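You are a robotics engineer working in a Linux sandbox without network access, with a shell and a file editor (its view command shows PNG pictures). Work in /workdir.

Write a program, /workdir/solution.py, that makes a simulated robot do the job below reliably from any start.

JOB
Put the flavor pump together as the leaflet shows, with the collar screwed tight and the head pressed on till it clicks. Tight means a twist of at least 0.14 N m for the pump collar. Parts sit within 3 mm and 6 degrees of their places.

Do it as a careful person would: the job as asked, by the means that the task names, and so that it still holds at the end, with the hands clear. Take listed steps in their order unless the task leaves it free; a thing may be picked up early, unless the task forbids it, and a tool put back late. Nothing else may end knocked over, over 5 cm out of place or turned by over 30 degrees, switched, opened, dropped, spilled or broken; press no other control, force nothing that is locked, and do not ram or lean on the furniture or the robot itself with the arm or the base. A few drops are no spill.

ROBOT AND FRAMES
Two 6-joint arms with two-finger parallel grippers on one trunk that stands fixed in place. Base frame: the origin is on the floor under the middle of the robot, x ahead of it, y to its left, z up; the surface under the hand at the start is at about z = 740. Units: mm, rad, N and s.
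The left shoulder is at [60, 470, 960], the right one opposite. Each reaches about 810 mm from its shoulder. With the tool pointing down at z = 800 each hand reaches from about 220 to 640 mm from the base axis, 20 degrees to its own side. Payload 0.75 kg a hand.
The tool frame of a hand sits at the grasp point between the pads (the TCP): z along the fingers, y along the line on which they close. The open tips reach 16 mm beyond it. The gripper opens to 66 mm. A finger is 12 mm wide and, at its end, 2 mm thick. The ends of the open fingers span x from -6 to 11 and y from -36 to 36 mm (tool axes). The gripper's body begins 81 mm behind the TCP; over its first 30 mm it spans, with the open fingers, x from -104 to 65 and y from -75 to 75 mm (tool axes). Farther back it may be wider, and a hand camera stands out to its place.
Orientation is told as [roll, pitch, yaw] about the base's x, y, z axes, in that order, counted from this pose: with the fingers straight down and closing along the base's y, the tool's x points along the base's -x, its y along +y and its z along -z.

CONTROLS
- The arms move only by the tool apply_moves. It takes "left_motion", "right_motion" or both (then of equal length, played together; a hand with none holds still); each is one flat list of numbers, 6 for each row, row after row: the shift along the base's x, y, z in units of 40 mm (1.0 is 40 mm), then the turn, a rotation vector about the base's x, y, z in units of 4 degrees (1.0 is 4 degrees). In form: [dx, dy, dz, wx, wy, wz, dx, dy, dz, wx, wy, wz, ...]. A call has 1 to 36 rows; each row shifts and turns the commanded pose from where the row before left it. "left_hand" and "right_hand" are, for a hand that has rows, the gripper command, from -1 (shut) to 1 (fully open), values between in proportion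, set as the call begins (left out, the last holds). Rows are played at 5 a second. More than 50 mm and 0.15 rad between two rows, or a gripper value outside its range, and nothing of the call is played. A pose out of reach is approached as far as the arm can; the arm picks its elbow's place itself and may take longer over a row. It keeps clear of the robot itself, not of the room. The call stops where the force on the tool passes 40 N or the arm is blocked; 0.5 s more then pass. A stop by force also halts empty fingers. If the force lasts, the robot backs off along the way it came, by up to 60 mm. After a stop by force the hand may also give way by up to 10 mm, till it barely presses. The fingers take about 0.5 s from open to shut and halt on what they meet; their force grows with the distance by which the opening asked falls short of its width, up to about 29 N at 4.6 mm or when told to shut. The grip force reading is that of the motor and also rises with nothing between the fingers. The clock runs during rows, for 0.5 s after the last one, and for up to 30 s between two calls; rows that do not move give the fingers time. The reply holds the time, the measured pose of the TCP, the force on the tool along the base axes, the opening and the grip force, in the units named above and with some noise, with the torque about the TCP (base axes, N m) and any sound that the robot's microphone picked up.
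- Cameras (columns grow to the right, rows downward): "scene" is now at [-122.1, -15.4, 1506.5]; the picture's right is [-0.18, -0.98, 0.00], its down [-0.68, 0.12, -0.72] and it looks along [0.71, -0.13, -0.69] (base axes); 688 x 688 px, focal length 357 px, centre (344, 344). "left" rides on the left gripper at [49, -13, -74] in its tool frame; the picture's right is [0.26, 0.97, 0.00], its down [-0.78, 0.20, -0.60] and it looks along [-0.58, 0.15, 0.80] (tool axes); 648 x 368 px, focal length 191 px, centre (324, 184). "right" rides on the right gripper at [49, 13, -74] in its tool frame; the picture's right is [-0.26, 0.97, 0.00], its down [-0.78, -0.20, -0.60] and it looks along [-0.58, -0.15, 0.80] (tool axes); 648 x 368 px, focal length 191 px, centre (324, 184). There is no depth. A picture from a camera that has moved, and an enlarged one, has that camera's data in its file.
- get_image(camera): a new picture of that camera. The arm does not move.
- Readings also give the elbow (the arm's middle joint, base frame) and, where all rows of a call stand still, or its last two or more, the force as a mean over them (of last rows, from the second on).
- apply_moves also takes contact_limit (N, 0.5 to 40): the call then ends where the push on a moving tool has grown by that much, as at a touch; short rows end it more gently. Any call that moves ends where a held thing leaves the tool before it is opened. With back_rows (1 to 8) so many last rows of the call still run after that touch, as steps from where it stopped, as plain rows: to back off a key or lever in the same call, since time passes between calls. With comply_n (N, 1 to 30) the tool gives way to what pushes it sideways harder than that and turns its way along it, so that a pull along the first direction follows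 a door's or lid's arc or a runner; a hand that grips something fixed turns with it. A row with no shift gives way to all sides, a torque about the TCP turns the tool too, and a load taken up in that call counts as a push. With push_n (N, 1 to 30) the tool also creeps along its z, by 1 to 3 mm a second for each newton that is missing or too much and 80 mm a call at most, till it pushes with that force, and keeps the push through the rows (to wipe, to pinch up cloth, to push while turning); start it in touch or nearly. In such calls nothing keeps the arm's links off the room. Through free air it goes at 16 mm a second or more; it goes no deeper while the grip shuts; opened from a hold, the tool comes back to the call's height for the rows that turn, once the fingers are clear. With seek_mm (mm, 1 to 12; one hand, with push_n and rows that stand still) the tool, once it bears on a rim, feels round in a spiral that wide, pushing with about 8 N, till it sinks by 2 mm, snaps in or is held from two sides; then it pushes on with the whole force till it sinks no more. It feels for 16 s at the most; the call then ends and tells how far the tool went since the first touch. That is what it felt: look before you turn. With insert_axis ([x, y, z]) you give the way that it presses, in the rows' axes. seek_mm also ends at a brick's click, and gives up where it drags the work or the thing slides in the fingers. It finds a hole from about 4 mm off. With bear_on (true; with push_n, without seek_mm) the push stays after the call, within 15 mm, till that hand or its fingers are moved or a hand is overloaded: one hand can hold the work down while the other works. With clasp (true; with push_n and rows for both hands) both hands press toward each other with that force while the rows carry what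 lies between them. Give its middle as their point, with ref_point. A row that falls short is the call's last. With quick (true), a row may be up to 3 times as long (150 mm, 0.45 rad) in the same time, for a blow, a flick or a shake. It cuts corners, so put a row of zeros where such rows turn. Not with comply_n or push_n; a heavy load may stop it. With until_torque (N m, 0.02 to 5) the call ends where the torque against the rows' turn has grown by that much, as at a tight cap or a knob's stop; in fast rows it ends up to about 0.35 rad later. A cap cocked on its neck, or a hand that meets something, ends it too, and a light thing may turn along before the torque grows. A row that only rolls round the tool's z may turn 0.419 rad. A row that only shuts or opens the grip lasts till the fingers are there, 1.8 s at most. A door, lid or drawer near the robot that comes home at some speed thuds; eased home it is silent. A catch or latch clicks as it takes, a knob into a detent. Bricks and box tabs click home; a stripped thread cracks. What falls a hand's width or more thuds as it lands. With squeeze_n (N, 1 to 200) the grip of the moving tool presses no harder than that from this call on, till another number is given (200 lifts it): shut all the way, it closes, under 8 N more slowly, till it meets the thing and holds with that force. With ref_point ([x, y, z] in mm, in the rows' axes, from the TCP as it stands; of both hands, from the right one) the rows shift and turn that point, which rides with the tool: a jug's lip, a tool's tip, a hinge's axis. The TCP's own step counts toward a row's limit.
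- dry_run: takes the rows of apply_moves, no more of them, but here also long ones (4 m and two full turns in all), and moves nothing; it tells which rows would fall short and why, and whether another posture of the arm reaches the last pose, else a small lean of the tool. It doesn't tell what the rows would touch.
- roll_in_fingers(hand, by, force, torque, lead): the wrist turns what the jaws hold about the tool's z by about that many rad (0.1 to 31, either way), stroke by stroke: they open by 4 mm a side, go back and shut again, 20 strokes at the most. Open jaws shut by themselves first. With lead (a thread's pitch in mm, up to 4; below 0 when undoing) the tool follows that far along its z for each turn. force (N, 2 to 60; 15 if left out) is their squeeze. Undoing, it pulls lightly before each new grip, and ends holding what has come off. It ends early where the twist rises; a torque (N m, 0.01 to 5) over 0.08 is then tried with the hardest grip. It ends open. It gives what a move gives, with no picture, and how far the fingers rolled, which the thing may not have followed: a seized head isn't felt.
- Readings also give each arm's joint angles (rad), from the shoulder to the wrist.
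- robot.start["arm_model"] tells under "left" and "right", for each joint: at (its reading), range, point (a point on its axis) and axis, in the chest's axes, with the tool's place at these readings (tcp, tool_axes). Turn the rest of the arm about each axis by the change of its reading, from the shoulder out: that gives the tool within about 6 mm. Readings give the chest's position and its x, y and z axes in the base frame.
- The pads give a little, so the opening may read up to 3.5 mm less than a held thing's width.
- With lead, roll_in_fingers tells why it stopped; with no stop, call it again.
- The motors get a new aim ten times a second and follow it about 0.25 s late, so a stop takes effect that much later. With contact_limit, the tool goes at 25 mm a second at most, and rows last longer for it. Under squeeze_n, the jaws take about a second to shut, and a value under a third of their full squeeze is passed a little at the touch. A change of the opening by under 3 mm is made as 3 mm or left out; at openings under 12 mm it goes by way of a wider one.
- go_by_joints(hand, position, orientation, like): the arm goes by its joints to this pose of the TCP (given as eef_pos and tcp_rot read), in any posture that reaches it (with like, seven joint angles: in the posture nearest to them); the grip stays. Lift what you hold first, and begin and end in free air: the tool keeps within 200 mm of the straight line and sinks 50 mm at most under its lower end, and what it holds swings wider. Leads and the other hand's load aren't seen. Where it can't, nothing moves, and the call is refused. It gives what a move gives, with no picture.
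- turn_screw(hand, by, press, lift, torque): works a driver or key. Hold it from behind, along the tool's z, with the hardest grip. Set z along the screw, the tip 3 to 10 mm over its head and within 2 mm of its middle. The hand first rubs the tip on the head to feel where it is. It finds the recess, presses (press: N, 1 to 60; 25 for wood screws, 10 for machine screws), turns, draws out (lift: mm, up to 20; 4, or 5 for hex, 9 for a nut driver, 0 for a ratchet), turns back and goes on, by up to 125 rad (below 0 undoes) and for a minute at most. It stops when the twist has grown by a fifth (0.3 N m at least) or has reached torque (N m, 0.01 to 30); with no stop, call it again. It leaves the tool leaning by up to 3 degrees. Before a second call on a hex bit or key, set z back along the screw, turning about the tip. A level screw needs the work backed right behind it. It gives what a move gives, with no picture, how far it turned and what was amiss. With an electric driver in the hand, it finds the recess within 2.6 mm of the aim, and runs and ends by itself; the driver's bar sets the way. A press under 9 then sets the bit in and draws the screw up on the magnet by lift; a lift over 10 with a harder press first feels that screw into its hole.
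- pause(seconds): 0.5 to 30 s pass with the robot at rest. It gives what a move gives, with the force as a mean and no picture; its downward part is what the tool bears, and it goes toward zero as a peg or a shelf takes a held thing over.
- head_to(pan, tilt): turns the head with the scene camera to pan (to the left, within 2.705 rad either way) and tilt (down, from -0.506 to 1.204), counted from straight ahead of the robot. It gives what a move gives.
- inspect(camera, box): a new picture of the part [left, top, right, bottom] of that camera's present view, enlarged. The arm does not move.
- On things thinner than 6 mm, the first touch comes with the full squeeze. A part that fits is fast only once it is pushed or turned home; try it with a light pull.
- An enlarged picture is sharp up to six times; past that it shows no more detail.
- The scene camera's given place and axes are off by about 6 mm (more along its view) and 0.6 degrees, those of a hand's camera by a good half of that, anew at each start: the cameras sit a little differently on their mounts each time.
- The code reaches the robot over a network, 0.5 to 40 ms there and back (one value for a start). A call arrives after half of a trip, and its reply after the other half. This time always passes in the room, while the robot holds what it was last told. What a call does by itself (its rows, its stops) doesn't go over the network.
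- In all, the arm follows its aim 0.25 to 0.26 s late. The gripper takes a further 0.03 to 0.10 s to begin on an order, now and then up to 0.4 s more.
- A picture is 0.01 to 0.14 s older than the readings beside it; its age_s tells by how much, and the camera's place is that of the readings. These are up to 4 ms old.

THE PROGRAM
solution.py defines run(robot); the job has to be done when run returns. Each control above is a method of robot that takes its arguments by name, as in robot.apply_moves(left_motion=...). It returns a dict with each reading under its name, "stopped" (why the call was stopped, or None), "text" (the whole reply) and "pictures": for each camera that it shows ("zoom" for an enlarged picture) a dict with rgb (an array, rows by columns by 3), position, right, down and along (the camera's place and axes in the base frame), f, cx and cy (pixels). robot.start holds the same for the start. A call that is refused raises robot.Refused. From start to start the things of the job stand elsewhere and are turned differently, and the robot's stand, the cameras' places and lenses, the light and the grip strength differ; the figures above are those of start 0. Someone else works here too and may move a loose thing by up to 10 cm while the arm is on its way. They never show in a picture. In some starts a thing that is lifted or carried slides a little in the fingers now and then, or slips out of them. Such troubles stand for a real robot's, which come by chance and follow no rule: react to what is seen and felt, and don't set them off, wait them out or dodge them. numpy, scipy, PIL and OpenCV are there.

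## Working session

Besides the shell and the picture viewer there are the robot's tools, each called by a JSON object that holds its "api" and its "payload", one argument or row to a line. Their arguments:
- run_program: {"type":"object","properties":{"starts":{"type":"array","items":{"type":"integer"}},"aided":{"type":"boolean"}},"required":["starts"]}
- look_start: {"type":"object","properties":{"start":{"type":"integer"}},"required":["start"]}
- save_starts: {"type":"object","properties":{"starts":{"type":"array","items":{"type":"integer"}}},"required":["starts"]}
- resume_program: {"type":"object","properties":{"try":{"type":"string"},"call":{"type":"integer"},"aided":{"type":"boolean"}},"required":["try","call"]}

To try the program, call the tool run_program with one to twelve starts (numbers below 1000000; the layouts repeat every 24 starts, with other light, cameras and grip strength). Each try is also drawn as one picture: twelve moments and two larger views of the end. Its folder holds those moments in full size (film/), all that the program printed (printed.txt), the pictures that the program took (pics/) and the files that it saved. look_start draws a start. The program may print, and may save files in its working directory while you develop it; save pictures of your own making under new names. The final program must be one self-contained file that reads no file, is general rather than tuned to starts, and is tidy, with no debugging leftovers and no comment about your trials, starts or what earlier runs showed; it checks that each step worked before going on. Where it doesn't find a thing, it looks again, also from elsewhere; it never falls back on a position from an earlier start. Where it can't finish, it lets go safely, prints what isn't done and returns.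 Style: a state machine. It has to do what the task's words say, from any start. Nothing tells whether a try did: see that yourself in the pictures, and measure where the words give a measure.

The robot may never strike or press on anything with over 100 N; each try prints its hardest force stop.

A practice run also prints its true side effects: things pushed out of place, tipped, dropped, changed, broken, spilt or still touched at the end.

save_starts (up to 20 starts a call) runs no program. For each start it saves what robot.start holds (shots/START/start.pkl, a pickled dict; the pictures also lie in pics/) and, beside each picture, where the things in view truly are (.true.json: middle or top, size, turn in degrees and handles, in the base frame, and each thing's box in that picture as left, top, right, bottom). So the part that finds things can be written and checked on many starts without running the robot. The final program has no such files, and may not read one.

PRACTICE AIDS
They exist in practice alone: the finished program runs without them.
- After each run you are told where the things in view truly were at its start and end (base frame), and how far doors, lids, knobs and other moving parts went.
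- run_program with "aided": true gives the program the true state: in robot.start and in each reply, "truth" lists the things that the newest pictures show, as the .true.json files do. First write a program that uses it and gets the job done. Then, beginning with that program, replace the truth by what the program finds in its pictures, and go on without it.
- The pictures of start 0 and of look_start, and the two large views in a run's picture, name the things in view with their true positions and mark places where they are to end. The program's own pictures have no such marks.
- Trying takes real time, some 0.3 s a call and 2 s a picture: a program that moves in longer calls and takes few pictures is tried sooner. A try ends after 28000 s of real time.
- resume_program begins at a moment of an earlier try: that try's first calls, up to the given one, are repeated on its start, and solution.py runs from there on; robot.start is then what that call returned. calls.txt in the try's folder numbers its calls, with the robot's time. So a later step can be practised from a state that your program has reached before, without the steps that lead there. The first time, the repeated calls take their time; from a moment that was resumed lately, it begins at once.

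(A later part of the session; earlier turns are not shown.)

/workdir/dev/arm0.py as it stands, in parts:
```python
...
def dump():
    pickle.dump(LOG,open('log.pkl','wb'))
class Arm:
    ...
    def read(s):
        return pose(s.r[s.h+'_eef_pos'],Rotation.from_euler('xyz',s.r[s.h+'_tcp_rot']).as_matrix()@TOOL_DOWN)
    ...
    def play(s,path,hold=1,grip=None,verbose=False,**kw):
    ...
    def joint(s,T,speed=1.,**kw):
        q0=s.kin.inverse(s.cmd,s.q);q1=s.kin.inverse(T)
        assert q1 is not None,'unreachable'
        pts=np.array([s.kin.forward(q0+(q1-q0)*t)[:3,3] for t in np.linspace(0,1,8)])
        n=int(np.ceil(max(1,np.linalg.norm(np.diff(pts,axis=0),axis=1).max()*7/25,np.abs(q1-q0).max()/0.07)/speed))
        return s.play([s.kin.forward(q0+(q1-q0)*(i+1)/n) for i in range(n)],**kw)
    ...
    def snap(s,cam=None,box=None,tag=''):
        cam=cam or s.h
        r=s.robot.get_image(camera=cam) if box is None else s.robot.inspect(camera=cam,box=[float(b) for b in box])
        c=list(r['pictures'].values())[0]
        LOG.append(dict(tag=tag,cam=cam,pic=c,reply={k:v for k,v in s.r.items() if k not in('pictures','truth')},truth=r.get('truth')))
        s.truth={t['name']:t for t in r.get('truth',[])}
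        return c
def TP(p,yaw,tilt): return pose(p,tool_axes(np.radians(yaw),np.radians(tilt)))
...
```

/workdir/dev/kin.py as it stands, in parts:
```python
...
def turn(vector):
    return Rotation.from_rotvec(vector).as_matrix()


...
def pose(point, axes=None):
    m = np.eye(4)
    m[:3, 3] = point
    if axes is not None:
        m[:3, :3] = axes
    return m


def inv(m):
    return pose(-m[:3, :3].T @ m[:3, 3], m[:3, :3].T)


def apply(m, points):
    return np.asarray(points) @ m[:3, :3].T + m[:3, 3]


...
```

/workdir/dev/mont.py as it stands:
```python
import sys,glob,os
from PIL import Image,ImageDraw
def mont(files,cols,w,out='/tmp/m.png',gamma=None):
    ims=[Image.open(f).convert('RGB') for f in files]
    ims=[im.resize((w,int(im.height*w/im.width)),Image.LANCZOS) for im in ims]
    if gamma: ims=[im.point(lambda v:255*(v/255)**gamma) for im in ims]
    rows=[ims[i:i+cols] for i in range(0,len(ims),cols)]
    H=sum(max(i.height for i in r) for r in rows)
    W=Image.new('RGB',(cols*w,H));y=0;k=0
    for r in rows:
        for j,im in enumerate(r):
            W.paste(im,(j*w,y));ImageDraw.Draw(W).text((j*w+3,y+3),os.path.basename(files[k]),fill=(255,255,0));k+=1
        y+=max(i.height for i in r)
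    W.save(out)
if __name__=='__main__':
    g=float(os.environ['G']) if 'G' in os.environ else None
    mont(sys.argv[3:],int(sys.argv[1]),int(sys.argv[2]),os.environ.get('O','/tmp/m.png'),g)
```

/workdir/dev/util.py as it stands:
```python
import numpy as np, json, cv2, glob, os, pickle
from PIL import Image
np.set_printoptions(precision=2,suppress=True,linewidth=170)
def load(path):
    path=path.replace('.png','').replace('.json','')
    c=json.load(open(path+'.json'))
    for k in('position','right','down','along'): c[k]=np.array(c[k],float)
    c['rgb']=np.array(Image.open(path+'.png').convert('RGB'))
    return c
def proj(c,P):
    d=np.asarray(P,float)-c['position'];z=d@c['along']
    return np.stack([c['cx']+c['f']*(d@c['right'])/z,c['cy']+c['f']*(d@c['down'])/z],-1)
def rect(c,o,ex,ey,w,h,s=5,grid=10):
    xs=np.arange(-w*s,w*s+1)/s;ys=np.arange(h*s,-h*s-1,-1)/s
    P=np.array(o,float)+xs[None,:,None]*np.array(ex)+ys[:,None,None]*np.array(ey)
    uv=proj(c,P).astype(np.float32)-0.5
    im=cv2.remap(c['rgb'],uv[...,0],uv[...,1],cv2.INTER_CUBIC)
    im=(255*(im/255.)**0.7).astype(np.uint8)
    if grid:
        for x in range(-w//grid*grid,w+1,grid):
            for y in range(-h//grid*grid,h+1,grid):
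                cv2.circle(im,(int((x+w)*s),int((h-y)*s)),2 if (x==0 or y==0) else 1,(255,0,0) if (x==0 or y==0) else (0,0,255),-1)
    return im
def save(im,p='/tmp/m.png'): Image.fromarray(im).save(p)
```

{"api": "run_program", "payload": {
  "starts": [0,1,6],
  "aided": true
}}

```text
start 0: the program ran to its end; ended at 141 s after 73 calls; force stops 0; side effects: none; picture: runs/006_start0/film.png
truly, at the start (base frame, mm): pump stand middle [537.0, 1.0, 755.0], turned -89.0 degrees; square pump jar middle [621.0, 121.0, 792.0], turned -82.0 degrees; pump barrel middle [565.0, -218.0, 801.0], turned -62.0 degrees; return spring middle [589.0, -262.0, 781.0], turned -62.0 degrees; pump plunger middle [610.0, -302.0, 800.0], turned -62.0 degrees; dose ring middle [406.0, -75.0, 747.0], turned -78.0 degrees; dosing cup middle [458.0, 155.0, 766.0], turned -104.0 degrees; pump collar middle [537.0, 179.0, 757.0], turned -117.0 degrees; pump head middle [383.0, -293.0, 754.0], turned -10.0 degrees; hub cap middle [468.0, 445.0, 748.0], turned -90.0 degrees; drying block middle [598.0, -279.0, 757.0], turned -62.0 degrees; crank grip middle [543.0, 460.0, 760.0], turned -90.0 degrees; wing nut middle [463.0, 515.0, 750.0], turned -20.0 degrees
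truly, at the end (base frame, mm): pump stand middle [537.0, 1.0, 755.0], turned -89.0 degrees; square pump jar middle [621.0, 121.0, 792.0], turned -82.0 degrees; pump barrel middle [565.0, -218.0, 801.0], turned -62.0 degrees; valve ball middle [631.0, -341.0, 776.0], turned -62.0 degrees; return spring middle [589.0, -262.0, 781.0], turned -62.0 degrees; pump plunger middle [610.0, -302.0, 800.0], turned -62.0 degrees; dose ring middle [406.0, -75.0, 747.0], turned -78.0 degrees; dosing cup middle [458.0, 155.0, 766.0], turned -104.0 degrees; pump collar middle [537.0, 179.0, 757.0], turned -117.0 degrees; pump head middle [383.0, -293.0, 754.0], turned -10.0 degrees; wing nut middle [463.0, 515.0, 750.0], turned -20.0 degrees; crank grip middle [543.0, 460.0, 760.0], turned -90.0 degrees; drying block middle [598.0, -279.0, 757.0], turned -62.0 degrees; wing nut middle [463.0, 590.0, 750.0], turned -70.0 degrees; churn bridge middle [628.0, 515.0, 746.0], turned -93.0 degrees
 904.4] err [-2.63 -0.17  0.8 ] rerr [-0.38  0.41 -0.43] F [-2.4, 2.7, 0.4] M [-0.04, -0.11, 0.0] q [0.78 0.42 1.64 0.01 0.46 0.  ] gap 66.0 0.0 
 left t 94.4 p [485.4  95.5 891.3] err [-3.46  0.25  1.34] rerr [-0.36  0.98 -0.89] F [-3.7, 2.1, 1.2] M [0.01, -0.11, 0.04] q [ 0.61  0.5   1.58  0.62  0.55 -0.95] gap 66.0 0.2 
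 left t 96.7 p [479.2 173.1 933.4] err [ 0.4  -0.9  -7.26] rerr [ 0.09  1.86 -0.57] F [3.4, -2.5, -1.5] M [0.03, -0.05, 0.08] q [ 0.41  0.33  1.75  0.91  0.74 -1.44] gap 66.0 0.1 
 left t 103.0 p [498.8  17.2 896.5] err [-0.4   0.79 -0.24] rerr [-0.38  0.2  -0.5 ] F [-4.7, 5.9, -1.0] M [-0.09, -0.07, -0.03] q [ 0.85  0.88  0.77 -0.15  1.18  0.48] gap 66.0 0.0 
 left t 105.0 p [444.6  23.6 930.3] err [  0.63   0.95 -14.18] rerr [ 1.11  0.9  -0.27] F [3.1, -6.0, -0.5] M [0.02, 0.09, 0.05] q [ 0.96  0.64  1.11 -0.35  1.07  0.84] gap 66.0 0.1 
 left t 109.5 p [504.8  47.2 884.2] err [-1.68 -0.57  2.08] rerr [-0.34  0.79 -0.77] F [-0.1, -0.4, 1.8] M [0.07, 0.07, -0.05] q [ 0.7   0.65  1.31  0.31  0.64 -0.5 ] gap 66.0 0.1 
 left t 112.5 p [502.2  31.7 942.5] err [ 1.24  1.59 -0.83] rerr [-0.36  0.77  0.02] F [1.3, -1.7, 0.8] M [0.04, 0.09, -0.02] q [ 0.79  0.85  0.66 -0.02  1.34  0.11] gap 66.0 0.0 
 left t 115.8 p [455.7  19.6 912.7] err [  0.62   1.18 -15.45] rerr [ 1.27  0.79 -0.5 ] F [3.3, -5.6, -0.6] M [0.08, 0.06, 0.04] q [ 0.98  0.66  1.18 -0.48  0.95  0.96] gap 66.0 0.0 
 left t 119.0 p [449.1  76.  911.4] err [ -0.82  -0.47 -10.94] rerr [ 0.57  1.38 -0.49] F [3.1, -3.3, -0.5] M [0.1, 0.05, -0.01] q [ 0.81  0.41  1.62 -0.07  0.53  0.14] gap 66.0 0.0 
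 left t 124.3 p [504.4 115.5 892.1] err [-2.55  0.4  -0.25] rerr [-0.18  1.26 -0.64] F [-2.6, 1.6, 0.2] M [0.04, -0.12, 0.06] q [ 0.49  0.55  1.53  0.88  0.73 -1.4 ] gap 66.0 0.0 
 left t 126.6 p [525.2  49.5 901.2] err [-0.62  1.72 -0.91] rerr [-0.36  1.36 -0.54] F [-4.9, 4.0, 0.6] M [-0.1, -0.07, 0.03] q [ 0.62  0.78  1.    0.46  0.99 -0.91] gap 66.0 0.1 
 left t 132.0 p [438.7  57.1 945.4] err [ 2.06  0.3  -9.7 ] rerr [ 0.69  1.04 -0.37] F [3.3, -4.0, -0.5] M [0.1, 0.04, 0.05] q [ 0.91  0.39  1.55 -0.4   0.64  0.65] gap 66.0 0.1 
 left t 134.3 p [486.7  19.9 927.3] err [-4.09 -0.55 -1.22] rerr [-0.16  0.13 -0.77] F [-3.8, 4.2, -0.4] M [-0.04, -0.05, -0.03] q [ 0.88  0.69  1.06 -0.27  0.95  0.58] gap 66.0 0.1 
 left t 137.4 p [503.8  37.7 887.7] err [-2.37 -1.18 -4.81] rerr [ 0.08  1.28 -0.57] F [2.4, -2.1, 0.4] M [0.09, 0.07, -0.02] q [ 0.74  0.69  1.2   0.13  0.74 -0.23] gap 66.0 0.1

start 1: the program ran to its end; ended at 154 s after 74 calls; force stops 0; side effects: none; picture: runs/006_start1/film.png
truly, at the start (base frame, mm): pump stand middle [500.0, -46.0, 755.0], turned -112.0 degrees; square pump jar middle [580.0, 109.0, 792.0], turned -79.0 degrees; pump barrel middle [572.0, -201.0, 801.0], turned -59.0 degrees; return spring middle [598.0, -244.0, 781.0], turned -59.0 degrees; pump plunger middle [621.0, -282.0, 800.0], turned -59.0 degrees; dose ring middle [347.0, -132.0, 747.0], turned -117.0 degrees; dosing cup middle [490.0, 106.0, 766.0], turned -90.0 degrees; pump collar middle [547.0, 199.0, 757.0], turned -126.0 degrees; pump head middle [419.0, -275.0, 754.0], turned 6.0 degrees; drying block middle [608.0, -261.0, 757.0], turned -59.0 degrees; hub cap middle [468.0, 445.0, 748.0], turned -90.0 degrees
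truly, at the end (base frame, mm): pump stand middle [500.0, -46.0, 755.0], turned -112.0 degrees; square pump jar middle [580.0, 109.0, 792.0], turned -79.0 degrees; pump barrel middle [572.0, -201.0, 801.0], turned -59.0 degrees; valve ball middle [644.0, -321.0, 776.0], turned -59.0 degrees; return spring middle [598.0, -244.0, 781.0], turned -59.0 degrees; pump plunger middle [621.0, -282.0, 800.0], turned -59.0 degrees; dose ring middle [347.0, -132.0, 747.0], turned -117.0 degrees; dosing cup middle [490.0, 106.0, 766.0], turned -90.0 degrees; pump collar middle [547.0, 199.0, 757.0], turned -126.0 degrees; pump head middle [419.0, -275.0, 754.0], turned 6.0 degrees; hub cap middle [468.0, 445.0, 748.0], turned -90.0 degrees; wing nut middle [463.0, 515.0, 750.0], turned -20.0 degrees; crank grip middle [543.0, 460.0, 760.0], turned -90.0 degrees; wing nut middle [463.0, 590.0, 750.0], turned -70.0 degrees; drying block middle [608.0, -261.0, 757.0], turned -59.0 degrees; churn crank middle [545.0, 562.0, 754.0], turned -85.0 degrees
 [-1.18  1.61 -4.99] rerr [-0.23  0.78 -0.57] F [-3.0, 3.8, -0.1] M [-0.04, 0.04, -0.01] q [ 0.91  0.79  0.77 -0.08  1.26  0.29] gap 65.9 0.0 
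 left t 107.5 p [472.   36.  921.7] err [ -0.64   0.96 -14.13] rerr [ 0.83  2.41 -0.52] F [4.7, -3.6, -1.0] M [0.06, 0.06, -0.02] q [ 0.71  0.6   1.26  0.42  0.84 -0.75] gap 65.9 0.1 
 left t 111.7 p [405.2  41.6 927.7] err [  1.     2.06 -10.42] rerr [ 0.63  1.39 -0.47] F [3.1, -4.6, -0.6] M [0.05, 0.06, 0.01] q [ 0.93  0.37  1.65 -0.22  0.51  0.35] gap 65.9 0.0 
 left t 115.0 p [343.9 -24.5 942.6] err [-1.39  2.25 -0.69] rerr [ 0.15  0.06 -0.83] F [-1.3, 4.4, 0.0] M [-0.08, 0.02, -0.07] q [ 1.23  0.59  1.21 -0.6   1.11  1.3 ] gap 65.9 0.1 
 left t 118.0 p [374.6  62.6 926.2] err [-0.01  0.3  -8.97] rerr [ 0.67  0.77 -0.49] F [2.3, -3.9, -1.3] M [0.07, 0.02, 0.02] q [ 0.98  0.26  1.87 -0.46  0.37  0.63] gap 65.9 0.1 
 left t 120.8 p [424.4  40.  903.3] err [-3.34  2.87 -0.3 ] rerr [-0.34  0.7  -0.52] F [-2.8, 2.6, -0.4] M [-0.07, -0.11, 0.0] q [ 0.86  0.45  1.61  0.02  0.48 -0.02] gap 65.9 0.0 
 left t 124.3 p [456.4  54.5 888.8] err [-3.91  2.4  -1.16] rerr [ 0.01  1.08 -0.7 ] F [-3.8, 2.6, 0.5] M [0.0, -0.11, 0.02] q [ 0.7   0.52  1.55  0.6   0.56 -0.92] gap 65.9 0.1 
 left t 126.8 p [392.5 134.  925.5] err [-1.16 -0.08 -4.52] rerr [ 0.08  1.5  -1.33] F [3.4, -2.2, -1.3] M [0.03, 0.02, -0.06] q [ 0.68  0.14  2.06  0.89  0.36 -1.13] gap 65.9 0.0 
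 left t 128.8 p [454.6 133.9 941.9] err [-2.59  2.46  1.24] rerr [-0.08  1.54 -0.85] F [-2.1, 1.0, 0.3] M [0.06, -0.05, 0.06] q [ 0.5   0.33  1.73  0.9   0.76 -1.42] gap 65.9 0.0 
 left t 135.2 p [461.7 -25.6 895.2] err [-2.    1.74 -1.54] rerr [-0.67  0.59 -0.61] F [-4.3, 6.2, -0.9] M [-0.08, 0.0, -0.04] q [ 0.93  0.93  0.67 -0.14  1.23  0.47] gap 65.9 0.1 
 left t 137.3 p [409.2 -15.7 928.1] err [ -0.03   0.58 -16.38] rerr [ 0.92  1.12 -0.63] F [3.8, -7.4, 0.3] M [0.09, 0.09, 0.05] q [ 1.04  0.68  1.05 -0.34  1.09  0.83] gap 65.9 0.2 
 left t 141.9 p [474.    3.7 885.4] err [0.3  0.43 3.28] rerr [-0.48  0.71 -0.56] F [-0.6, -1.2, 0.9] M [0.09, 0.08, -0.06] q [ 0.79  0.68  1.25  0.3   0.66 -0.48] gap 65.9 0.2 
 left t 146.9 p [418.9 -18.3 910.7] err [ -1.02   3.17 -17.45] rerr [ 0.98  1.02 -0.73] F [1.0, 0.0, -2.5] M [-0.13, 0.02, -0.05] q [ 1.06  0.68  1.14 -0.46  0.95  0.94] gap 65.9 0.0 
 left t 150.0 p [418.2  36.2 910.7] err [ -1.67  -0.62 -11.64] rerr [ 0.71  1.48 -0.51] F [3.2, -3.6, -1.4] M [0.05, -0.01, 0.0] q [ 0.89  0.44  1.57 -0.07  0.55  0.13] gap 65.9 0.0

start 6: the program ran to its end; ended at 153 s after 74 calls; force stops 0; side effects: none; picture: runs/006_start6/film.png
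truly, at the start (base frame, mm): pump stand middle [502.0, -62.0, 755.0], turned -75.0 degrees; square pump jar middle [580.0, 80.0, 792.0], turned -77.0 degrees; pump barrel middle [572.0, -224.0, 801.0], turned -94.0 degrees; valve ball middle [562.0, -364.0, 776.0], turned -94.0 degrees; return spring middle [568.0, -274.0, 781.0], turned -94.0 degrees; pump plunger middle [565.0, -319.0, 800.0], turned -94.0 degrees; dose ring middle [402.0, -190.0, 747.0], turned -87.0 degrees; dosing cup middle [360.0, 42.0, 766.0], turned -77.0 degrees; pump collar middle [542.0, 237.0, 757.0], turned -124.0 degrees; pump head middle [429.0, -300.0, 754.0], turned -29.0 degrees; drying block middle [567.0, -294.0, 757.0], turned -94.0 degrees
truly, at the end (base frame, mm): pump stand middle [502.0, -62.0, 755.0], turned -75.0 degrees; square pump jar middle [580.0, 80.0, 792.0], turned -77.0 degrees; pump barrel middle [572.0, -224.0, 801.0], turned -94.0 degrees; valve ball middle [562.0, -364.0, 776.0], turned -94.0 degrees; return spring middle [568.0, -274.0, 781.0], turned -94.0 degrees; pump plunger middle [565.0, -319.0, 800.0], turned -94.0 degrees; dose ring middle [402.0, -190.0, 747.0], turned -87.0 degrees; dosing cup middle [360.0, 42.0, 766.0], turned -77.0 degrees; pump collar middle [542.0, 237.0, 757.0], turned -124.0 degrees; pump head middle [429.0, -300.0, 754.0], turned -29.0 degrees; wing nut middle [463.0, 515.0, 750.0], turned -20.0 degrees; crank grip middle [543.0, 460.0, 760.0], turned -90.0 degrees; drying block middle [567.0, -294.0, 757.0], turned -94.0 degrees; wing nut middle [463.0, 590.0, 750.0], turned -70.0 degrees; churn bridge middle [628.0, 515.0, 746.0], turned -93.0 degrees
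-0.28   4.01 -15.53] rerr [ 1.    2.34 -0.58] F [4.4, -5.7, -0.5] M [0.07, 0.07, -0.06] q [ 0.72  0.64  1.18  0.41  0.87 -0.73] gap 66.0 0.1 
 left t 104.4 p [406.8  28.5 927. ] err [ -0.5    3.74 -11.12] rerr [ 0.9   1.31 -0.59] F [2.6, -4.3, -1.0] M [0.08, 0.07, 0.04] q [ 0.94  0.4   1.6  -0.22  0.53  0.35] gap 66.0 0.1 
 left t 107.7 p [346.2 -36.7 943.1] err [-1.35  4.07 -0.19] rerr [ 0.1   0.07 -0.93] F [-2.2, 4.8, -0.5] M [-0.07, 0.04, -0.06] q [ 1.23  0.63  1.14 -0.59  1.13  1.27] gap 66.0 0.0 
 left t 110.7 p [375.9  49.9 927.6] err [-2.1   2.   -7.57] rerr [ 0.87  0.97 -0.56] F [2.8, -3.0, -1.4] M [0.11, -0.02, 0.02] q [ 0.99  0.28  1.81 -0.43  0.39  0.59] gap 66.0 0.0 
 left t 113.2 p [426.2  25.6 903.6] err [-4.61  3.55 -0.  ] rerr [-0.32  0.71 -0.87] F [-2.1, 4.0, 0.4] M [-0.05, -0.1, -0.04] q [ 0.88  0.48  1.54  0.03  0.51 -0.02] gap 66.0 0.0 
 left t 116.6 p [459.1  38.9 889.1] err [-4.47  2.3  -0.86] rerr [ 0.07  0.95 -0.66] F [-3.4, 2.1, 0.8] M [0.0, -0.04, 0.05] q [ 0.72  0.56  1.48  0.57  0.58 -0.88] gap 66.0 0.1 
 left t 119.0 p [394.9 119.5 924.2] err [-3.08  0.07 -5.82] rerr [ 0.28  1.65 -1.26] F [3.6, -3.1, -0.8] M [0.04, 0.05, -0.08] q [ 0.7   0.18  2.01  0.83  0.36 -1.07] gap 66.0 0.1 
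 left t 120.9 p [457.4 118.9 941.5] err [-4.07  2.93  0.84] rerr [-0.12  1.32 -0.83] F [-4.2, 1.8, -0.1] M [0.06, -0.05, 0.05] q [ 0.52  0.36  1.68  0.89  0.75 -1.4 ] gap 66.0 0.1 
 left t 128.1 p [409.7 -27.4 944. ] err [-1.92  3.72 -0.48] rerr [-0.19  0.53 -0.51] F [-2.9, 4.4, -0.9] M [-0.1, -0.01, -0.02] q [ 1.05  0.7   0.98 -0.33  1.13  0.81] gap 66.0 0.1 
 left t 132.5 p [474.5 -11.3 885.3] err [-1.83  1.1   3.18] rerr [-0.43  0.9  -0.44] F [-0.5, -0.9, 1.6] M [0.06, 0.06, -0.08] q [ 0.8   0.72  1.17  0.28  0.7  -0.46] gap 66.0 0.1 
 left t 137.2 p [420.7 -31.9 915.1] err [ -1.54   4.55 -13.05] rerr [ 0.87  0.93 -0.69] F [-0.4, 1.6, -2.1] M [-0.12, -0.02, -0.03] q [ 1.06  0.72  1.05 -0.45  0.99  0.92] gap 66.0 0.1 
 left t 140.2 p [420.7  24.  910.9] err [ -2.24   2.16 -11.44] rerr [ 0.74  1.29 -0.42] F [2.8, -4.2, -0.5] M [0.13, 0.0, 0.02] q [ 0.91  0.47  1.52 -0.07  0.57  0.14] gap 66.0 0.1 
 left t 145.3 p [479.2  57.3 892.4] err [-4.36  2.76  0.05] rerr [-0.17  1.29 -0.58] F [-2.9, 1.5, 0.1] M [0.0, -0.1, 0.05] q [ 0.6   0.61  1.42  0.84  0.75 -1.34] gap 66.0 0.0 
 left t 147.9 p [493.5 -10.6 900.8] err [-2.07  3.73 -1.31] rerr [-0.24  1.48 -0.22] F [-5.1, 5.2, -1.0] M [-0.1, -0.02, 0.07] q [ 0.72  0.87  0.82  0.44  1.06 -0.85] gap 66.0 0.0
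```

```bash
cd /workdir; cat > dev/vis.py <<'EOF'
import cv2


def nudge(x):
    """Small rigid motion: three shifts and a rotation vector."""
    return pose(x[:3], turn(x[3:6]))


class Loft:
    """Body swept along z. Its section is a core rectangle grown by the profile's radius."""

    def __init__(self, profile, rims=(), core=(0, 0), at=(0, 0, 0), axes=None, sides=True):
        self.profile = np.array(profile, float)
        self.rims = [self.profile[i] for i in rims]
        self.core = np.array(core, float)
        self.frame = pose(at, axes)
        self.sides = sides

    def holds(self, points, margin):
        p = apply(inv(self.frame), points)
        radius, z = self.profile.T
        out = np.maximum(np.abs(p[..., :2]) - self.core, 0)
        return ((p[..., 2] > z[0] + margin) & (p[..., 2] < z[-1] - margin)
                & (np.hypot(out[..., 0], out[..., 1]) < np.interp(p[..., 2], z, radius) - margin))

    def rim(self, radius, z, step):
        count = 4 * int(np.ceil(max(np.pi * radius / 2 / step, 2)))
        a = (np.arange(count) + 0.5) * 2 * np.pi / count
        out = np.column_stack([np.cos(a), np.sin(a)])
        points, normals = [out * radius + np.sign(out) * self.core], [out]
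        for k in (0, 1):
            count = int(2 * self.core[1 - k] / step)
            run = ((np.arange(count) + 0.5) / max(count, 1) * 2 - 1) * self.core[1 - k]
            for s in (-1, 1):
                out = np.tile(np.eye(2)[k] * s, (count, 1))
                points.append(out * (self.core[k] + radius) + np.outer(run, np.eye(2)[1 - k]))
                normals.append(out)
        points, normals = np.vstack(points), np.vstack(normals)
        return (np.column_stack([points, np.full(len(points), z)]),
                np.column_stack([-normals[:, 1], normals[:, 0], np.zeros(len(points))]))

    def flanks(self, eye, step):
        for (r0, z0), (r1, z1) in zip(self.profile[:-1], self.profile[1:]):
            count = int(np.hypot(r1 - r0, z1 - z0) / step + 0.5)
            if z1 - z0 < 0.2 or not count:
                continue
            t = (np.arange(count) + 0.5) / count
            for corner in {(sx * self.core[0], sy * self.core[1]) for sx in (-1, 1) for sy in (-1, 1)}:
                d = eye[:2] - corner
                cosine = (r0 + (r1 - r0) / (z1 - z0) * (eye[2] - z0)) / max(np.hypot(*d), 1e-6)
                for s in (-1, 1) if abs(cosine) < 1 else ():
                    a = np.arctan2(d[1], d[0]) + s * np.arccos(cosine)
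                    out = np.array([np.cos(a), np.sin(a)])
                    if (out * corner >= 0).all():
                        way = np.append(out * (r1 - r0), z1 - z0)
                        yield (np.append(corner + out * r0, z0) + np.outer(t, way),
                               np.tile(way / np.linalg.norm(way), (count, 1)))

    def edges(self, eye, step):
        found = [self.rim(r, z, step) for r, z in self.rims]
        if self.sides:
            found += self.flanks(apply(inv(self.frame), eye), step)
        return [(apply(self.frame, p), t @ self.frame[:3, :3].T) for p, t in found]


class Shape:
    def __init__(self, solids, hollows=(), clear=False):
        self.solids, self.hollows, self.clear = solids, hollows, clear

    def holds(self, points, margin=0.0):
        inside = np.any([s.holds(points, margin) for s in self.solids], axis=0)
        for hollow in self.hollows:
            inside &= ~hollow.holds(points, -margin - 0.01)
        return inside

    def hides(self, points, eye, margin=0.25):
        ways = eye - points
        lengths = np.linalg.norm(ways, axis=1)[:, None]
        steps = np.minimum(np.cumsum(np.linspace(0.7, 6.0, 70)), lengths) / lengths
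        return self.holds(points[:, None] + steps[..., None] * ways[:, None], margin).any(1)

    def edges(self, eye, step):
        found = [e for loft in [*self.solids, *self.hollows] for e in loft.edges(eye, step)]
        points, tangents = np.vstack([p for p, _ in found]), np.vstack([t for _, t in found])
        seen = ~self.hides(points, eye)
        return points[seen], tangents[seen]


class Picture:
    def __init__(self, data):
        self.rgb = data["rgb"]
        self.f, self.centre = data["f"], np.array([data["cx"], data["cy"]]) - 0.5
        u, _, vt = np.linalg.svd(np.array([data["right"], data["down"], data["along"]]).T)
        self.pose = pose(data["position"], u @ vt)
        self.size = np.array(self.rgb.shape[1::-1])
        self.blocked = np.zeros(self.rgb.shape[:2], np.uint8)
        r, g, b = np.moveaxis(np.log(self.rgb.astype(np.float32) + 25), 2, 0)
        self.tone = cv2.GaussianBlur(np.dstack([(r + g + b) / 3, r - g, g - b]), (0, 0), 0.8)

    def pixels(self, points):
        """Pixels of points given in the camera's frame."""
        return self.centre + self.f * points[..., :2] / np.maximum(points[..., 2:], 1.0)

    def sample(self, pixels, image=None):
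        pixels = pixels.astype(np.float32)
        return cv2.remap(self.tone if image is None else image, pixels[..., 0], pixels[..., 1],
                         cv2.INTER_LINEAR, borderMode=cv2.BORDER_REPLICATE)

    def outline(self, shape, frame, spacing=6.0):
        """Visible edge points of a shape that sits at frame in the camera: points, pixels, normals."""
        eye = inv(frame)[:3, 3]
        points, tangents = shape.edges(eye, spacing * max(np.linalg.norm(eye), 60) / self.f)
        seen = apply(frame, points)
        pixels = self.pixels(seen)
        run = self.pixels(apply(frame, points + 0.05 * tangents)) - pixels
        length = np.linalg.norm(run, axis=1)
        keep = (seen[:, 2] > 15) & (pixels > 3).all(1) & (pixels < self.size - 4).all(1)
        keep &= length * seen[:, 2] > 0.01 * self.f
        index = np.round(pixels[keep]).astype(int)
        keep[keep] = self.blocked[index[:, 1], index[:, 0]] == 0
        return points[keep], pixels[keep], (run[keep] / length[keep, None]) @ [[0, 1], [-1, 0]]

    def steps_across(self, pixels, normals, reach):
        """Edges on each point's normal: their offsets and their weights from 0 to 1."""
        offsets = np.arange(-reach - 2, reach + 3, dtype=float)
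        line = pixels[:, None] + offsets[:, None] * normals[:, None]
        along = normals @ [[0, 1], [-1, 0]]
        strips = [self.sample(line + k * along[:, None]) for k in (-2.5, -1.2, 0, 1.2, 2.5)]
        profile = np.mean(strips, axis=0)
        across = np.linalg.norm(profile[:, 2:] - profile[:, :-2], axis=2) / 2
        askew = np.linalg.norm(strips[4] - strips[0], axis=2)[:, 2:-2] / 5
        low, mid, high = across[:, :-2], across[:, 1:-1], across[:, 2:]
        peak = (mid > low) & (mid >= high)
        shift = np.where(peak, 0.5 * (low - high) / np.minimum(low - 2 * mid + high, -1e-9), 0)
        return offsets[2:-2] + shift, peak * mid ** 2 / (mid ** 2 + 0.012 ** 2 + 8 * askew ** 2)

    def edge_maps(self, blur):
        """How much each pixel looks like an edge, for twelve directions of the normal."""
        tone = cv2.GaussianBlur(self.tone, (0, 0), 0.6 * blur)
        gx, gy = (cv2.Sobel(tone, cv2.CV_32F, *d) / 8 for d in ((1, 0), (0, 1)))
        xx, xy, yy = (gx * gx).sum(2), (gx * gy).sum(2), (gy * gy).sum(2)
        maps = []
        for a in np.arange(12) * np.pi / 12:
            c, s = np.float32(np.cos(a)), np.float32(np.sin(a))
            across = c * c * xx + 2 * c * s * xy + s * s * yy
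            m = across / (across + 10 * (xx + yy - across) + (0.008 / blur) ** 2)
            maps.append(cv2.GaussianBlur(m, (0, 0), 0.7 * blur))
        return maps


def sweep(picture, outlines, reach, blur=1.5):
    """Slides outlines over a picture: (score, index of the outline, shift) of each, best first."""
    maps = [np.pad(m, reach + 1, constant_values=0.1) for m in picture.edge_maps(blur)]
    found, n = [], 2 * reach + 1
    for index, (pixels, normals) in enumerate(outlines):
        if len(pixels) < 8:
            continue
        total = np.zeros((n, n), np.float32)
        bins = np.round(np.arctan2(normals[:, 1], normals[:, 0]) * 12 / np.pi).astype(int) % 12
        for (u, v), k in zip(np.round(pixels).astype(int) + 1, bins):
            total += maps[k][v:v + n, u:u + n]
        v, u = np.unravel_index(total.argmax(), total.shape)
        found.append((total[v, u] / len(pixels), index, np.array([u - reach, v - reach], float)))
    return sorted(found, key=lambda f: -f[0])


def fit(sightings, spread, start=None, widths=(5, 3, 2, 1.2, 0.8)):
    """Moves outlines onto the pictures' edges.

    sightings(x) lists (picture, shape, frame in the camera) for parameters x, whose prior is a
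    zero-mean Gaussian of the given spread. Returns x, its information matrix and, for each sighting,
    the share of its outline that found an edge.
    """
    spread = np.asarray(spread, float)
    z = np.zeros(len(spread)) if start is None else start / spread
    for width in widths:
        base = sightings(z * spread)
        moved = [sightings((z + 1e-3 * e) * spread) for e in np.eye(len(z))]
        blocks = []
        for k, (picture, shape, frame) in enumerate(base):
            points, pixels, normals = picture.outline(shape, frame)
            if len(points) < 3:
                blocks.append(None)
                continue
            slopes = np.column_stack([((picture.pixels(apply(m[k][2], points)) - pixels) * normals).sum(1) / 1e-3
                                      for m in moved])
            blocks.append((slopes, *picture.steps_across(pixels, normals, int(3 * width + 2))))
        step = np.zeros(len(z))
        for _ in range(6):
            info, pull, shares = np.eye(len(z)), -z.copy(), []
            for block in blocks:
                if block is None:
                    shares.append(0.0)
                    continue
                slopes, offsets, weights = block
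                near = weights * np.exp(-0.5 * ((offsets - (slopes @ step)[:, None]) / width) ** 2)
                shares.append(near.max(1).mean())
                near = near / (near.sum(1, keepdims=True) + 0.15) / (4 * width ** 2)
                info += (slopes.T * near.sum(1)) @ slopes
                pull += slopes.T @ (near * offsets).sum(1)
            step = np.linalg.solve(info, pull)
        z = z + step
    return z * spread, info / np.outer(spread, spread), shares
EOF
cat > dev/dbg.py <<'EOF'
import sys;sys.path.insert(0,'/workdir/dev')
from util import *
def draw(pic,items,scale=1,gamma=0.7,text=None):
    im=(255*(pic.rgb/255.)**gamma).astype(np.uint8)
    im[pic.blocked>0]=im[pic.blocked>0]*0.6+np.array([0,0,100])
    im=cv2.resize(im,None,fx=scale,fy=scale,interpolation=cv2.INTER_CUBIC)
    for it in items:
        shape,frame=it[:2];col=it[2] if len(it)>2 else (0,255,0)
        _,px,_=pic.outline(shape,frame)
        for u in (px+0.5)*scale-0.5: cv2.circle(im,tuple(int(round(v*8)) for v in u),6,col,-1,cv2.LINE_AA,3)
    if text: cv2.putText(im,text,(4,16),cv2.FONT_HERSHEY_SIMPLEX,0.5,(255,255,0),1,cv2.LINE_AA)
    return im
def grid(ims,cols,w=None,out='/tmp/m.png'):
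    w=w or ims[0].shape[1]
    ims=[cv2.resize(i,(w,int(i.shape[0]*w/i.shape[1])),interpolation=cv2.INTER_AREA) for i in ims]
    rows=[ims[i:i+cols] for i in range(0,len(ims),cols)]
    W=np.zeros((sum(max(i.shape[0] for i in r) for r in rows),cols*w,3),np.uint8);y=0
    for r in rows:
        for j,i in enumerate(r): W[y:y+i.shape[0],j*w:(j+1)*w]=i
        y+=max(i.shape[0] for i in r)
    save(W,out)
EOF
cat > /tmp/a.py <<'EOF'
import sys;sys.path.insert(0,'/workdir/dev')
from dbg import *
exec(open('dev/kin.py').read());exec(open('dev/vis.py').read())
ims=[]
for s,h in((0,'left'),(0,'right'),(1,'left'),(1,'right')):
    st=pickle.load(open(f'shots/{s}/start.pkl','rb'))
    ims.append(st['pictures'][h]['rgb'])
acc={}
for h in('left','right'):
    a=[pickle.load(open(f'shots/{s}/start.pkl','rb'))['pictures'][h]['rgb'] for s in range(14)]
    acc[h]=np.mean([(x.max(2)<75)*255. for x in a],0)
im=np.vstack([acc['left'][120:260,180:470],acc['right'][120:260,180:470]]).astype(np.uint8)
save(cv2.resize(im,None,fx=3,fy=3))
EOF
python3 /tmp/a.py
```

```text
(no output)
```

View /tmp/m.png

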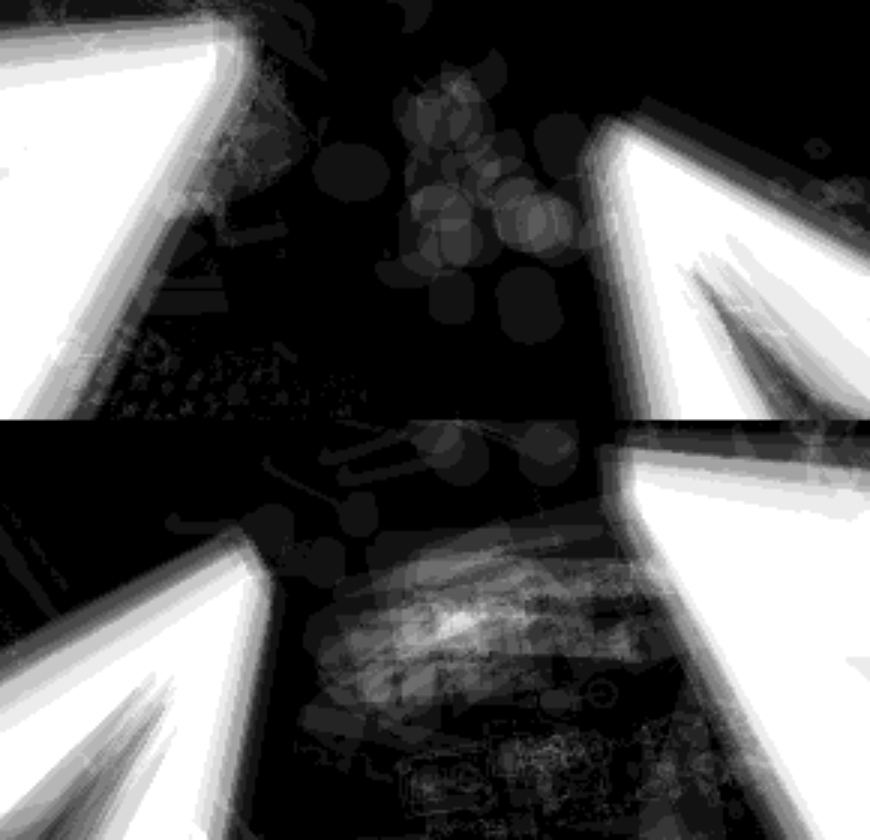

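```bash
cd /workdir; cat > /tmp/a.py <<'EOF'
import sys;sys.path.insert(0,'/workdir/dev')
from dbg import *
exec(open('dev/kin.py').read());exec(open('dev/vis.py').read())
# median picture, right camera plus mirrored left camera
a=[]
for s in range(14):
    p=pickle.load(open(f'shots/{s}/start.pkl','rb'))['pictures']
    a+= [p['right']['rgb'],p['left']['rgb'][:,::-1]]
m=np.median(a,0)
im=(255*(m/255)**0.5).astype(np.uint8)
im=cv2.resize(im,None,fx=2.5,fy=2.5,interpolation=cv2.INTER_CUBIC)
for x in range(0,648,20):
    for y in range(0,368,20):
        cv2.circle(im,(int(x*2.5),int(y*2.5)),2 if x%100==0 and y%100==0 else 1,(255,0,0) if x%100==0 or y%100==0 else (0,255,255),-1)
save(im[250:])
EOF
python3 /tmp/a.py
```

```text
(no output)
```

View /tmp/m.png

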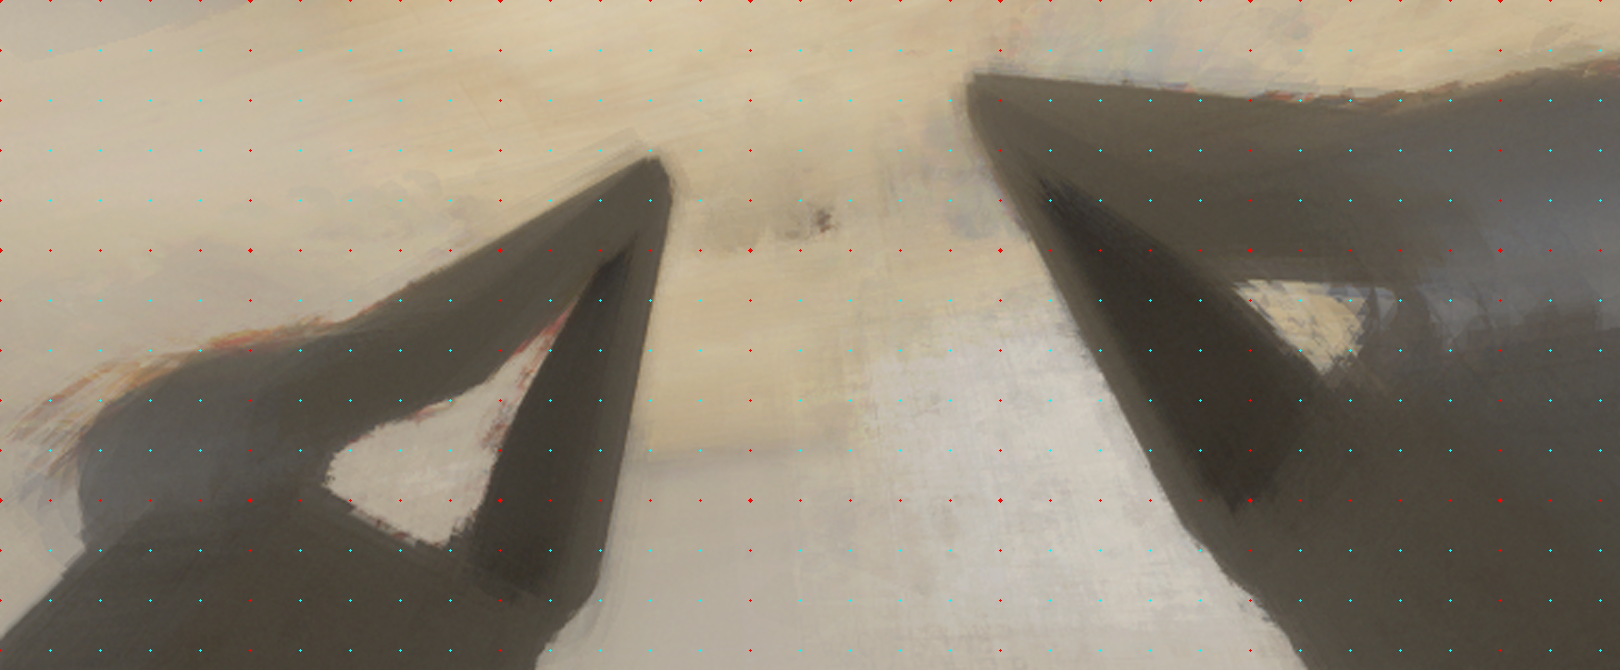

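```bash
cd /workdir; cat > /tmp/a.py <<'EOF'
import sys;sys.path.insert(0,'/workdir/dev')
from dbg import *
exec(open('dev/kin.py').read());exec(open('dev/vis.py').read())
Rc=np.array([[-0.257,0.9664,0],[-0.7747,-0.206,-0.5977],[-0.5777,-0.1536,0.8017]]).T
C=np.array([48.6,13,-74])
def ray(u,v): return Rc@np.array([(u-324)/190.7,(v-184)/190.7,1])
def tri(a,b):
    r1=ray(*a)*[1,-1,1];c1=C*[1,-1,1];r2=ray(*b)
    t=np.linalg.lstsq(np.array([r1,-r2]).T,C-c1,rcond=None)[0]
    return c1+t[0]*r1,C+t[1]*r2
f=lambda x,y:(x/2.5,(y+250)/2.5)
for a,b in[((657,157),(970,72)),((671,200),(968,115)),((597,590),(1185,525)),((350,315),(1330,100)),((630,248),(1040,178)),((530,605),(1238,512))]:
    print(*tri(f(*a),f(*b)))
    for s,p in((-1,a),(1,b)):
        r=ray(*f(*p));print('     on plane',C+r*(33*s-13)/r[1])
c=load('runs/005_start0/pics/040_left')
im=(255*(c['rgb']/255)**0.45).astype(np.uint8)
save(cv2.resize(im[100:],None,fx=2.4,fy=2.4,interpolation=cv2.INTER_CUBIC))
EOF
python3 /tmp/a.py
```

```text
[ 3.39 35.72 21.95] [ 5.   35.84 22.65]
     on plane [  5.91 -33.    16.59]
     on plane [10.42 33.   10.63]
[-2.35 32.14 11.27] [ 0.65 32.59 12.83]
     on plane [ -3.32 -33.    12.89]
     on plane [-0.36 33.   14.66]
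[-29.8   41.39 -50.39] [-29.48  41.43 -49.41]
     on plane [-17.7  -33.   -54.04]
     on plane [ -6.32  33.   -56.71]
[ 19.58  52.61 -35.14] [ 20.2   52.63 -34.72]
     on plane [ 28.26 -33.   -46.76]
     on plane [ 34.27  33.   -54.18]
[-6.88 41.71  3.13] [-9.34 42.12  1.08]
     on plane [  1.95 -33.    -9.15]
     on plane [  8.8   33.   -22.43]
[-17.27  41.97 -55.11] [-16.42  42.2  -52.82]
     on plane [ -6.52 -33.   -58.19]
     on plane [  4.07  33.   -59.5 ]
```

View /tmp/m.png

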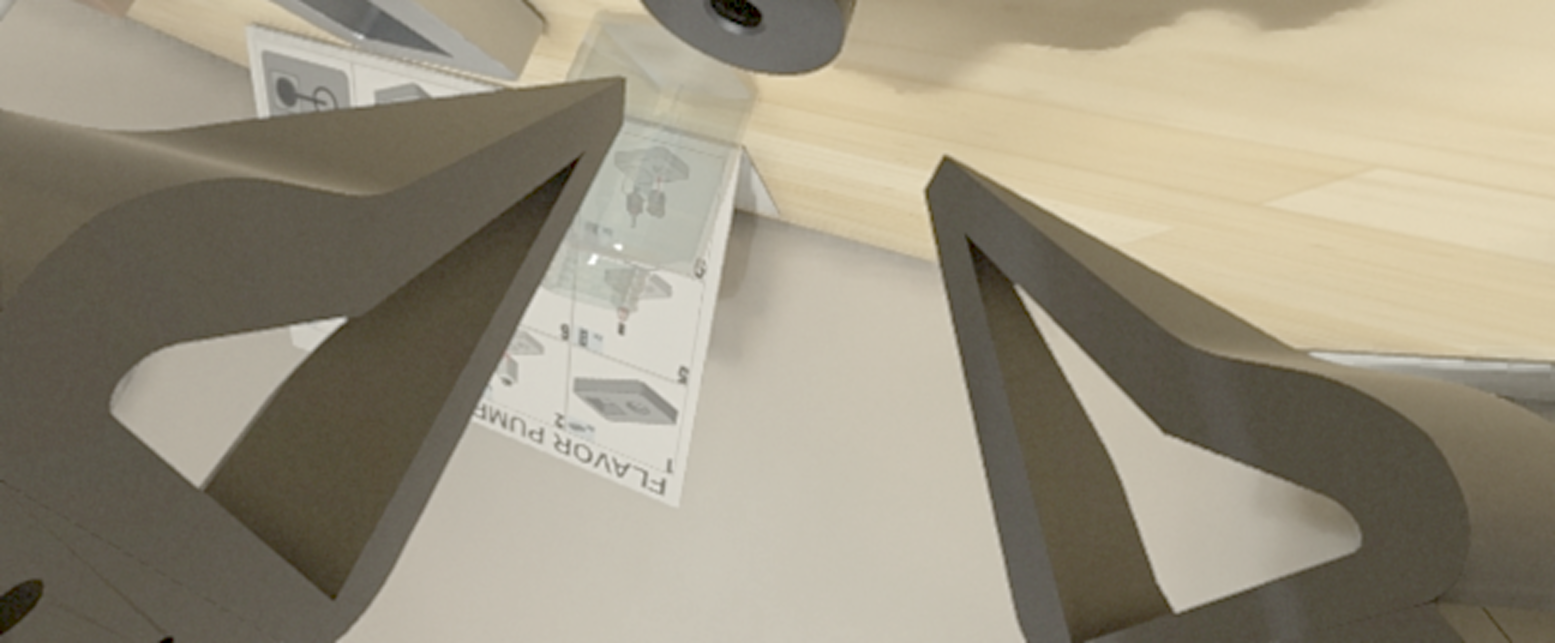

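```bash
cd /workdir; cat dev/kin.py dev/arm0.py > solution.py; cat >> solution.py <<'EOF'
def run(robot):
    L=Arm(robot,'left');R=Arm(robot,'right')
    L.joint(TP([300,330,960],-30,10))
    R.joint(TP([380,-200,900],0,0))
    for g in(1,0.2,-0.5,-1):
        R.play([R.cmd],hold=4,grip=g);print(g,R.r['right_finger_gap'],R.r['right_grasp_force'])
        R.snap(tag='gap');R.snap(box=[216,100,432,223],tag='gapzoom')
    R.joint(TP([380,-60,900],0,0))
    L.joint(TP([330,130,900],-90,40))
    R.joint(TP([380,-30,900],0,0))
    L.snap(tag='side')
    R.joint(TP([380,-30,900],90,0),grip=-0.4)
    L.snap(tag='side')
    dump()
EOF
```

```text
(no output)
```

{"api": "run_program", "payload": {
  "starts": [0]
}}

```text
start 0: the program ran to its end; ended at 27 s after 20 calls; force stops 0; side effects: none; picture: runs/007_start0/film.png
truly, at the start (base frame, mm): pump stand middle [537.0, 1.0, 755.0], turned -89.0 degrees; square pump jar middle [621.0, 121.0, 792.0], turned -82.0 degrees; pump barrel middle [565.0, -218.0, 801.0], turned -62.0 degrees; return spring middle [589.0, -262.0, 781.0], turned -62.0 degrees; pump plunger middle [610.0, -302.0, 800.0], turned -62.0 degrees; dose ring middle [406.0, -75.0, 747.0], turned -78.0 degrees; dosing cup middle [458.0, 155.0, 766.0], turned -104.0 degrees; pump collar middle [537.0, 179.0, 757.0], turned -117.0 degrees; pump head middle [383.0, -293.0, 754.0], turned -10.0 degrees; hub cap middle [468.0, 445.0, 748.0], turned -90.0 degrees; drying block middle [598.0, -279.0, 757.0], turned -62.0 degrees; crank grip middle [543.0, 460.0, 760.0], turned -90.0 degrees; wing nut middle [463.0, 515.0, 750.0], turned -20.0 degrees
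truly, at the end (base frame, mm): pump stand middle [537.0, 1.0, 755.0], turned -89.0 degrees; square pump jar middle [621.0, 121.0, 792.0], turned -82.0 degrees; pump barrel middle [565.0, -218.0, 801.0], turned -62.0 degrees; return spring middle [589.0, -262.0, 781.0], turned -62.0 degrees; dose ring middle [406.0, -75.0, 747.0], turned -78.0 degrees; dosing cup middle [458.0, 155.0, 766.0], turned -104.0 degrees; pump collar middle [537.0, 179.0, 757.0], turned -117.0 degrees; pump head middle [383.0, -293.0, 754.0], turned -10.0 degrees; drying block middle [598.0, -279.0, 757.0], turned -62.0 degrees; hub cap middle [468.0, 445.0, 748.0], turned -90.0 degrees; crank grip middle [543.0, 460.0, 760.0], turned -90.0 degrees; flavor pump leaflet middle [804.0, -91.0, 873.0], turned -92.0 degrees; wing nut middle [463.0, 515.0, 750.0], turned -20.0 degrees
1 66.0 0.0
0.2 40.0 0.1
-0.5 16.9 0.0
-1 0.0 22.6
```

```bash
cd /workdir/runs/007_start0/pics; ls *.png | tr '\n' ' '; G=0.5 python3 /workdir/dev/mont.py 2 648 $(ls *.png | tail -n +4 | sed -n '1p;2p;3p;5p;7p;8p;9p;10p')
```

```text
000_left.png 000_right.png 000_scene.png 005_right.png 006_zoom.png 008_right.png 009_zoom.png 012_right.png 013_zoom.png 015_right.png 016_zoom.png 021_left.png 024_left.png 
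```

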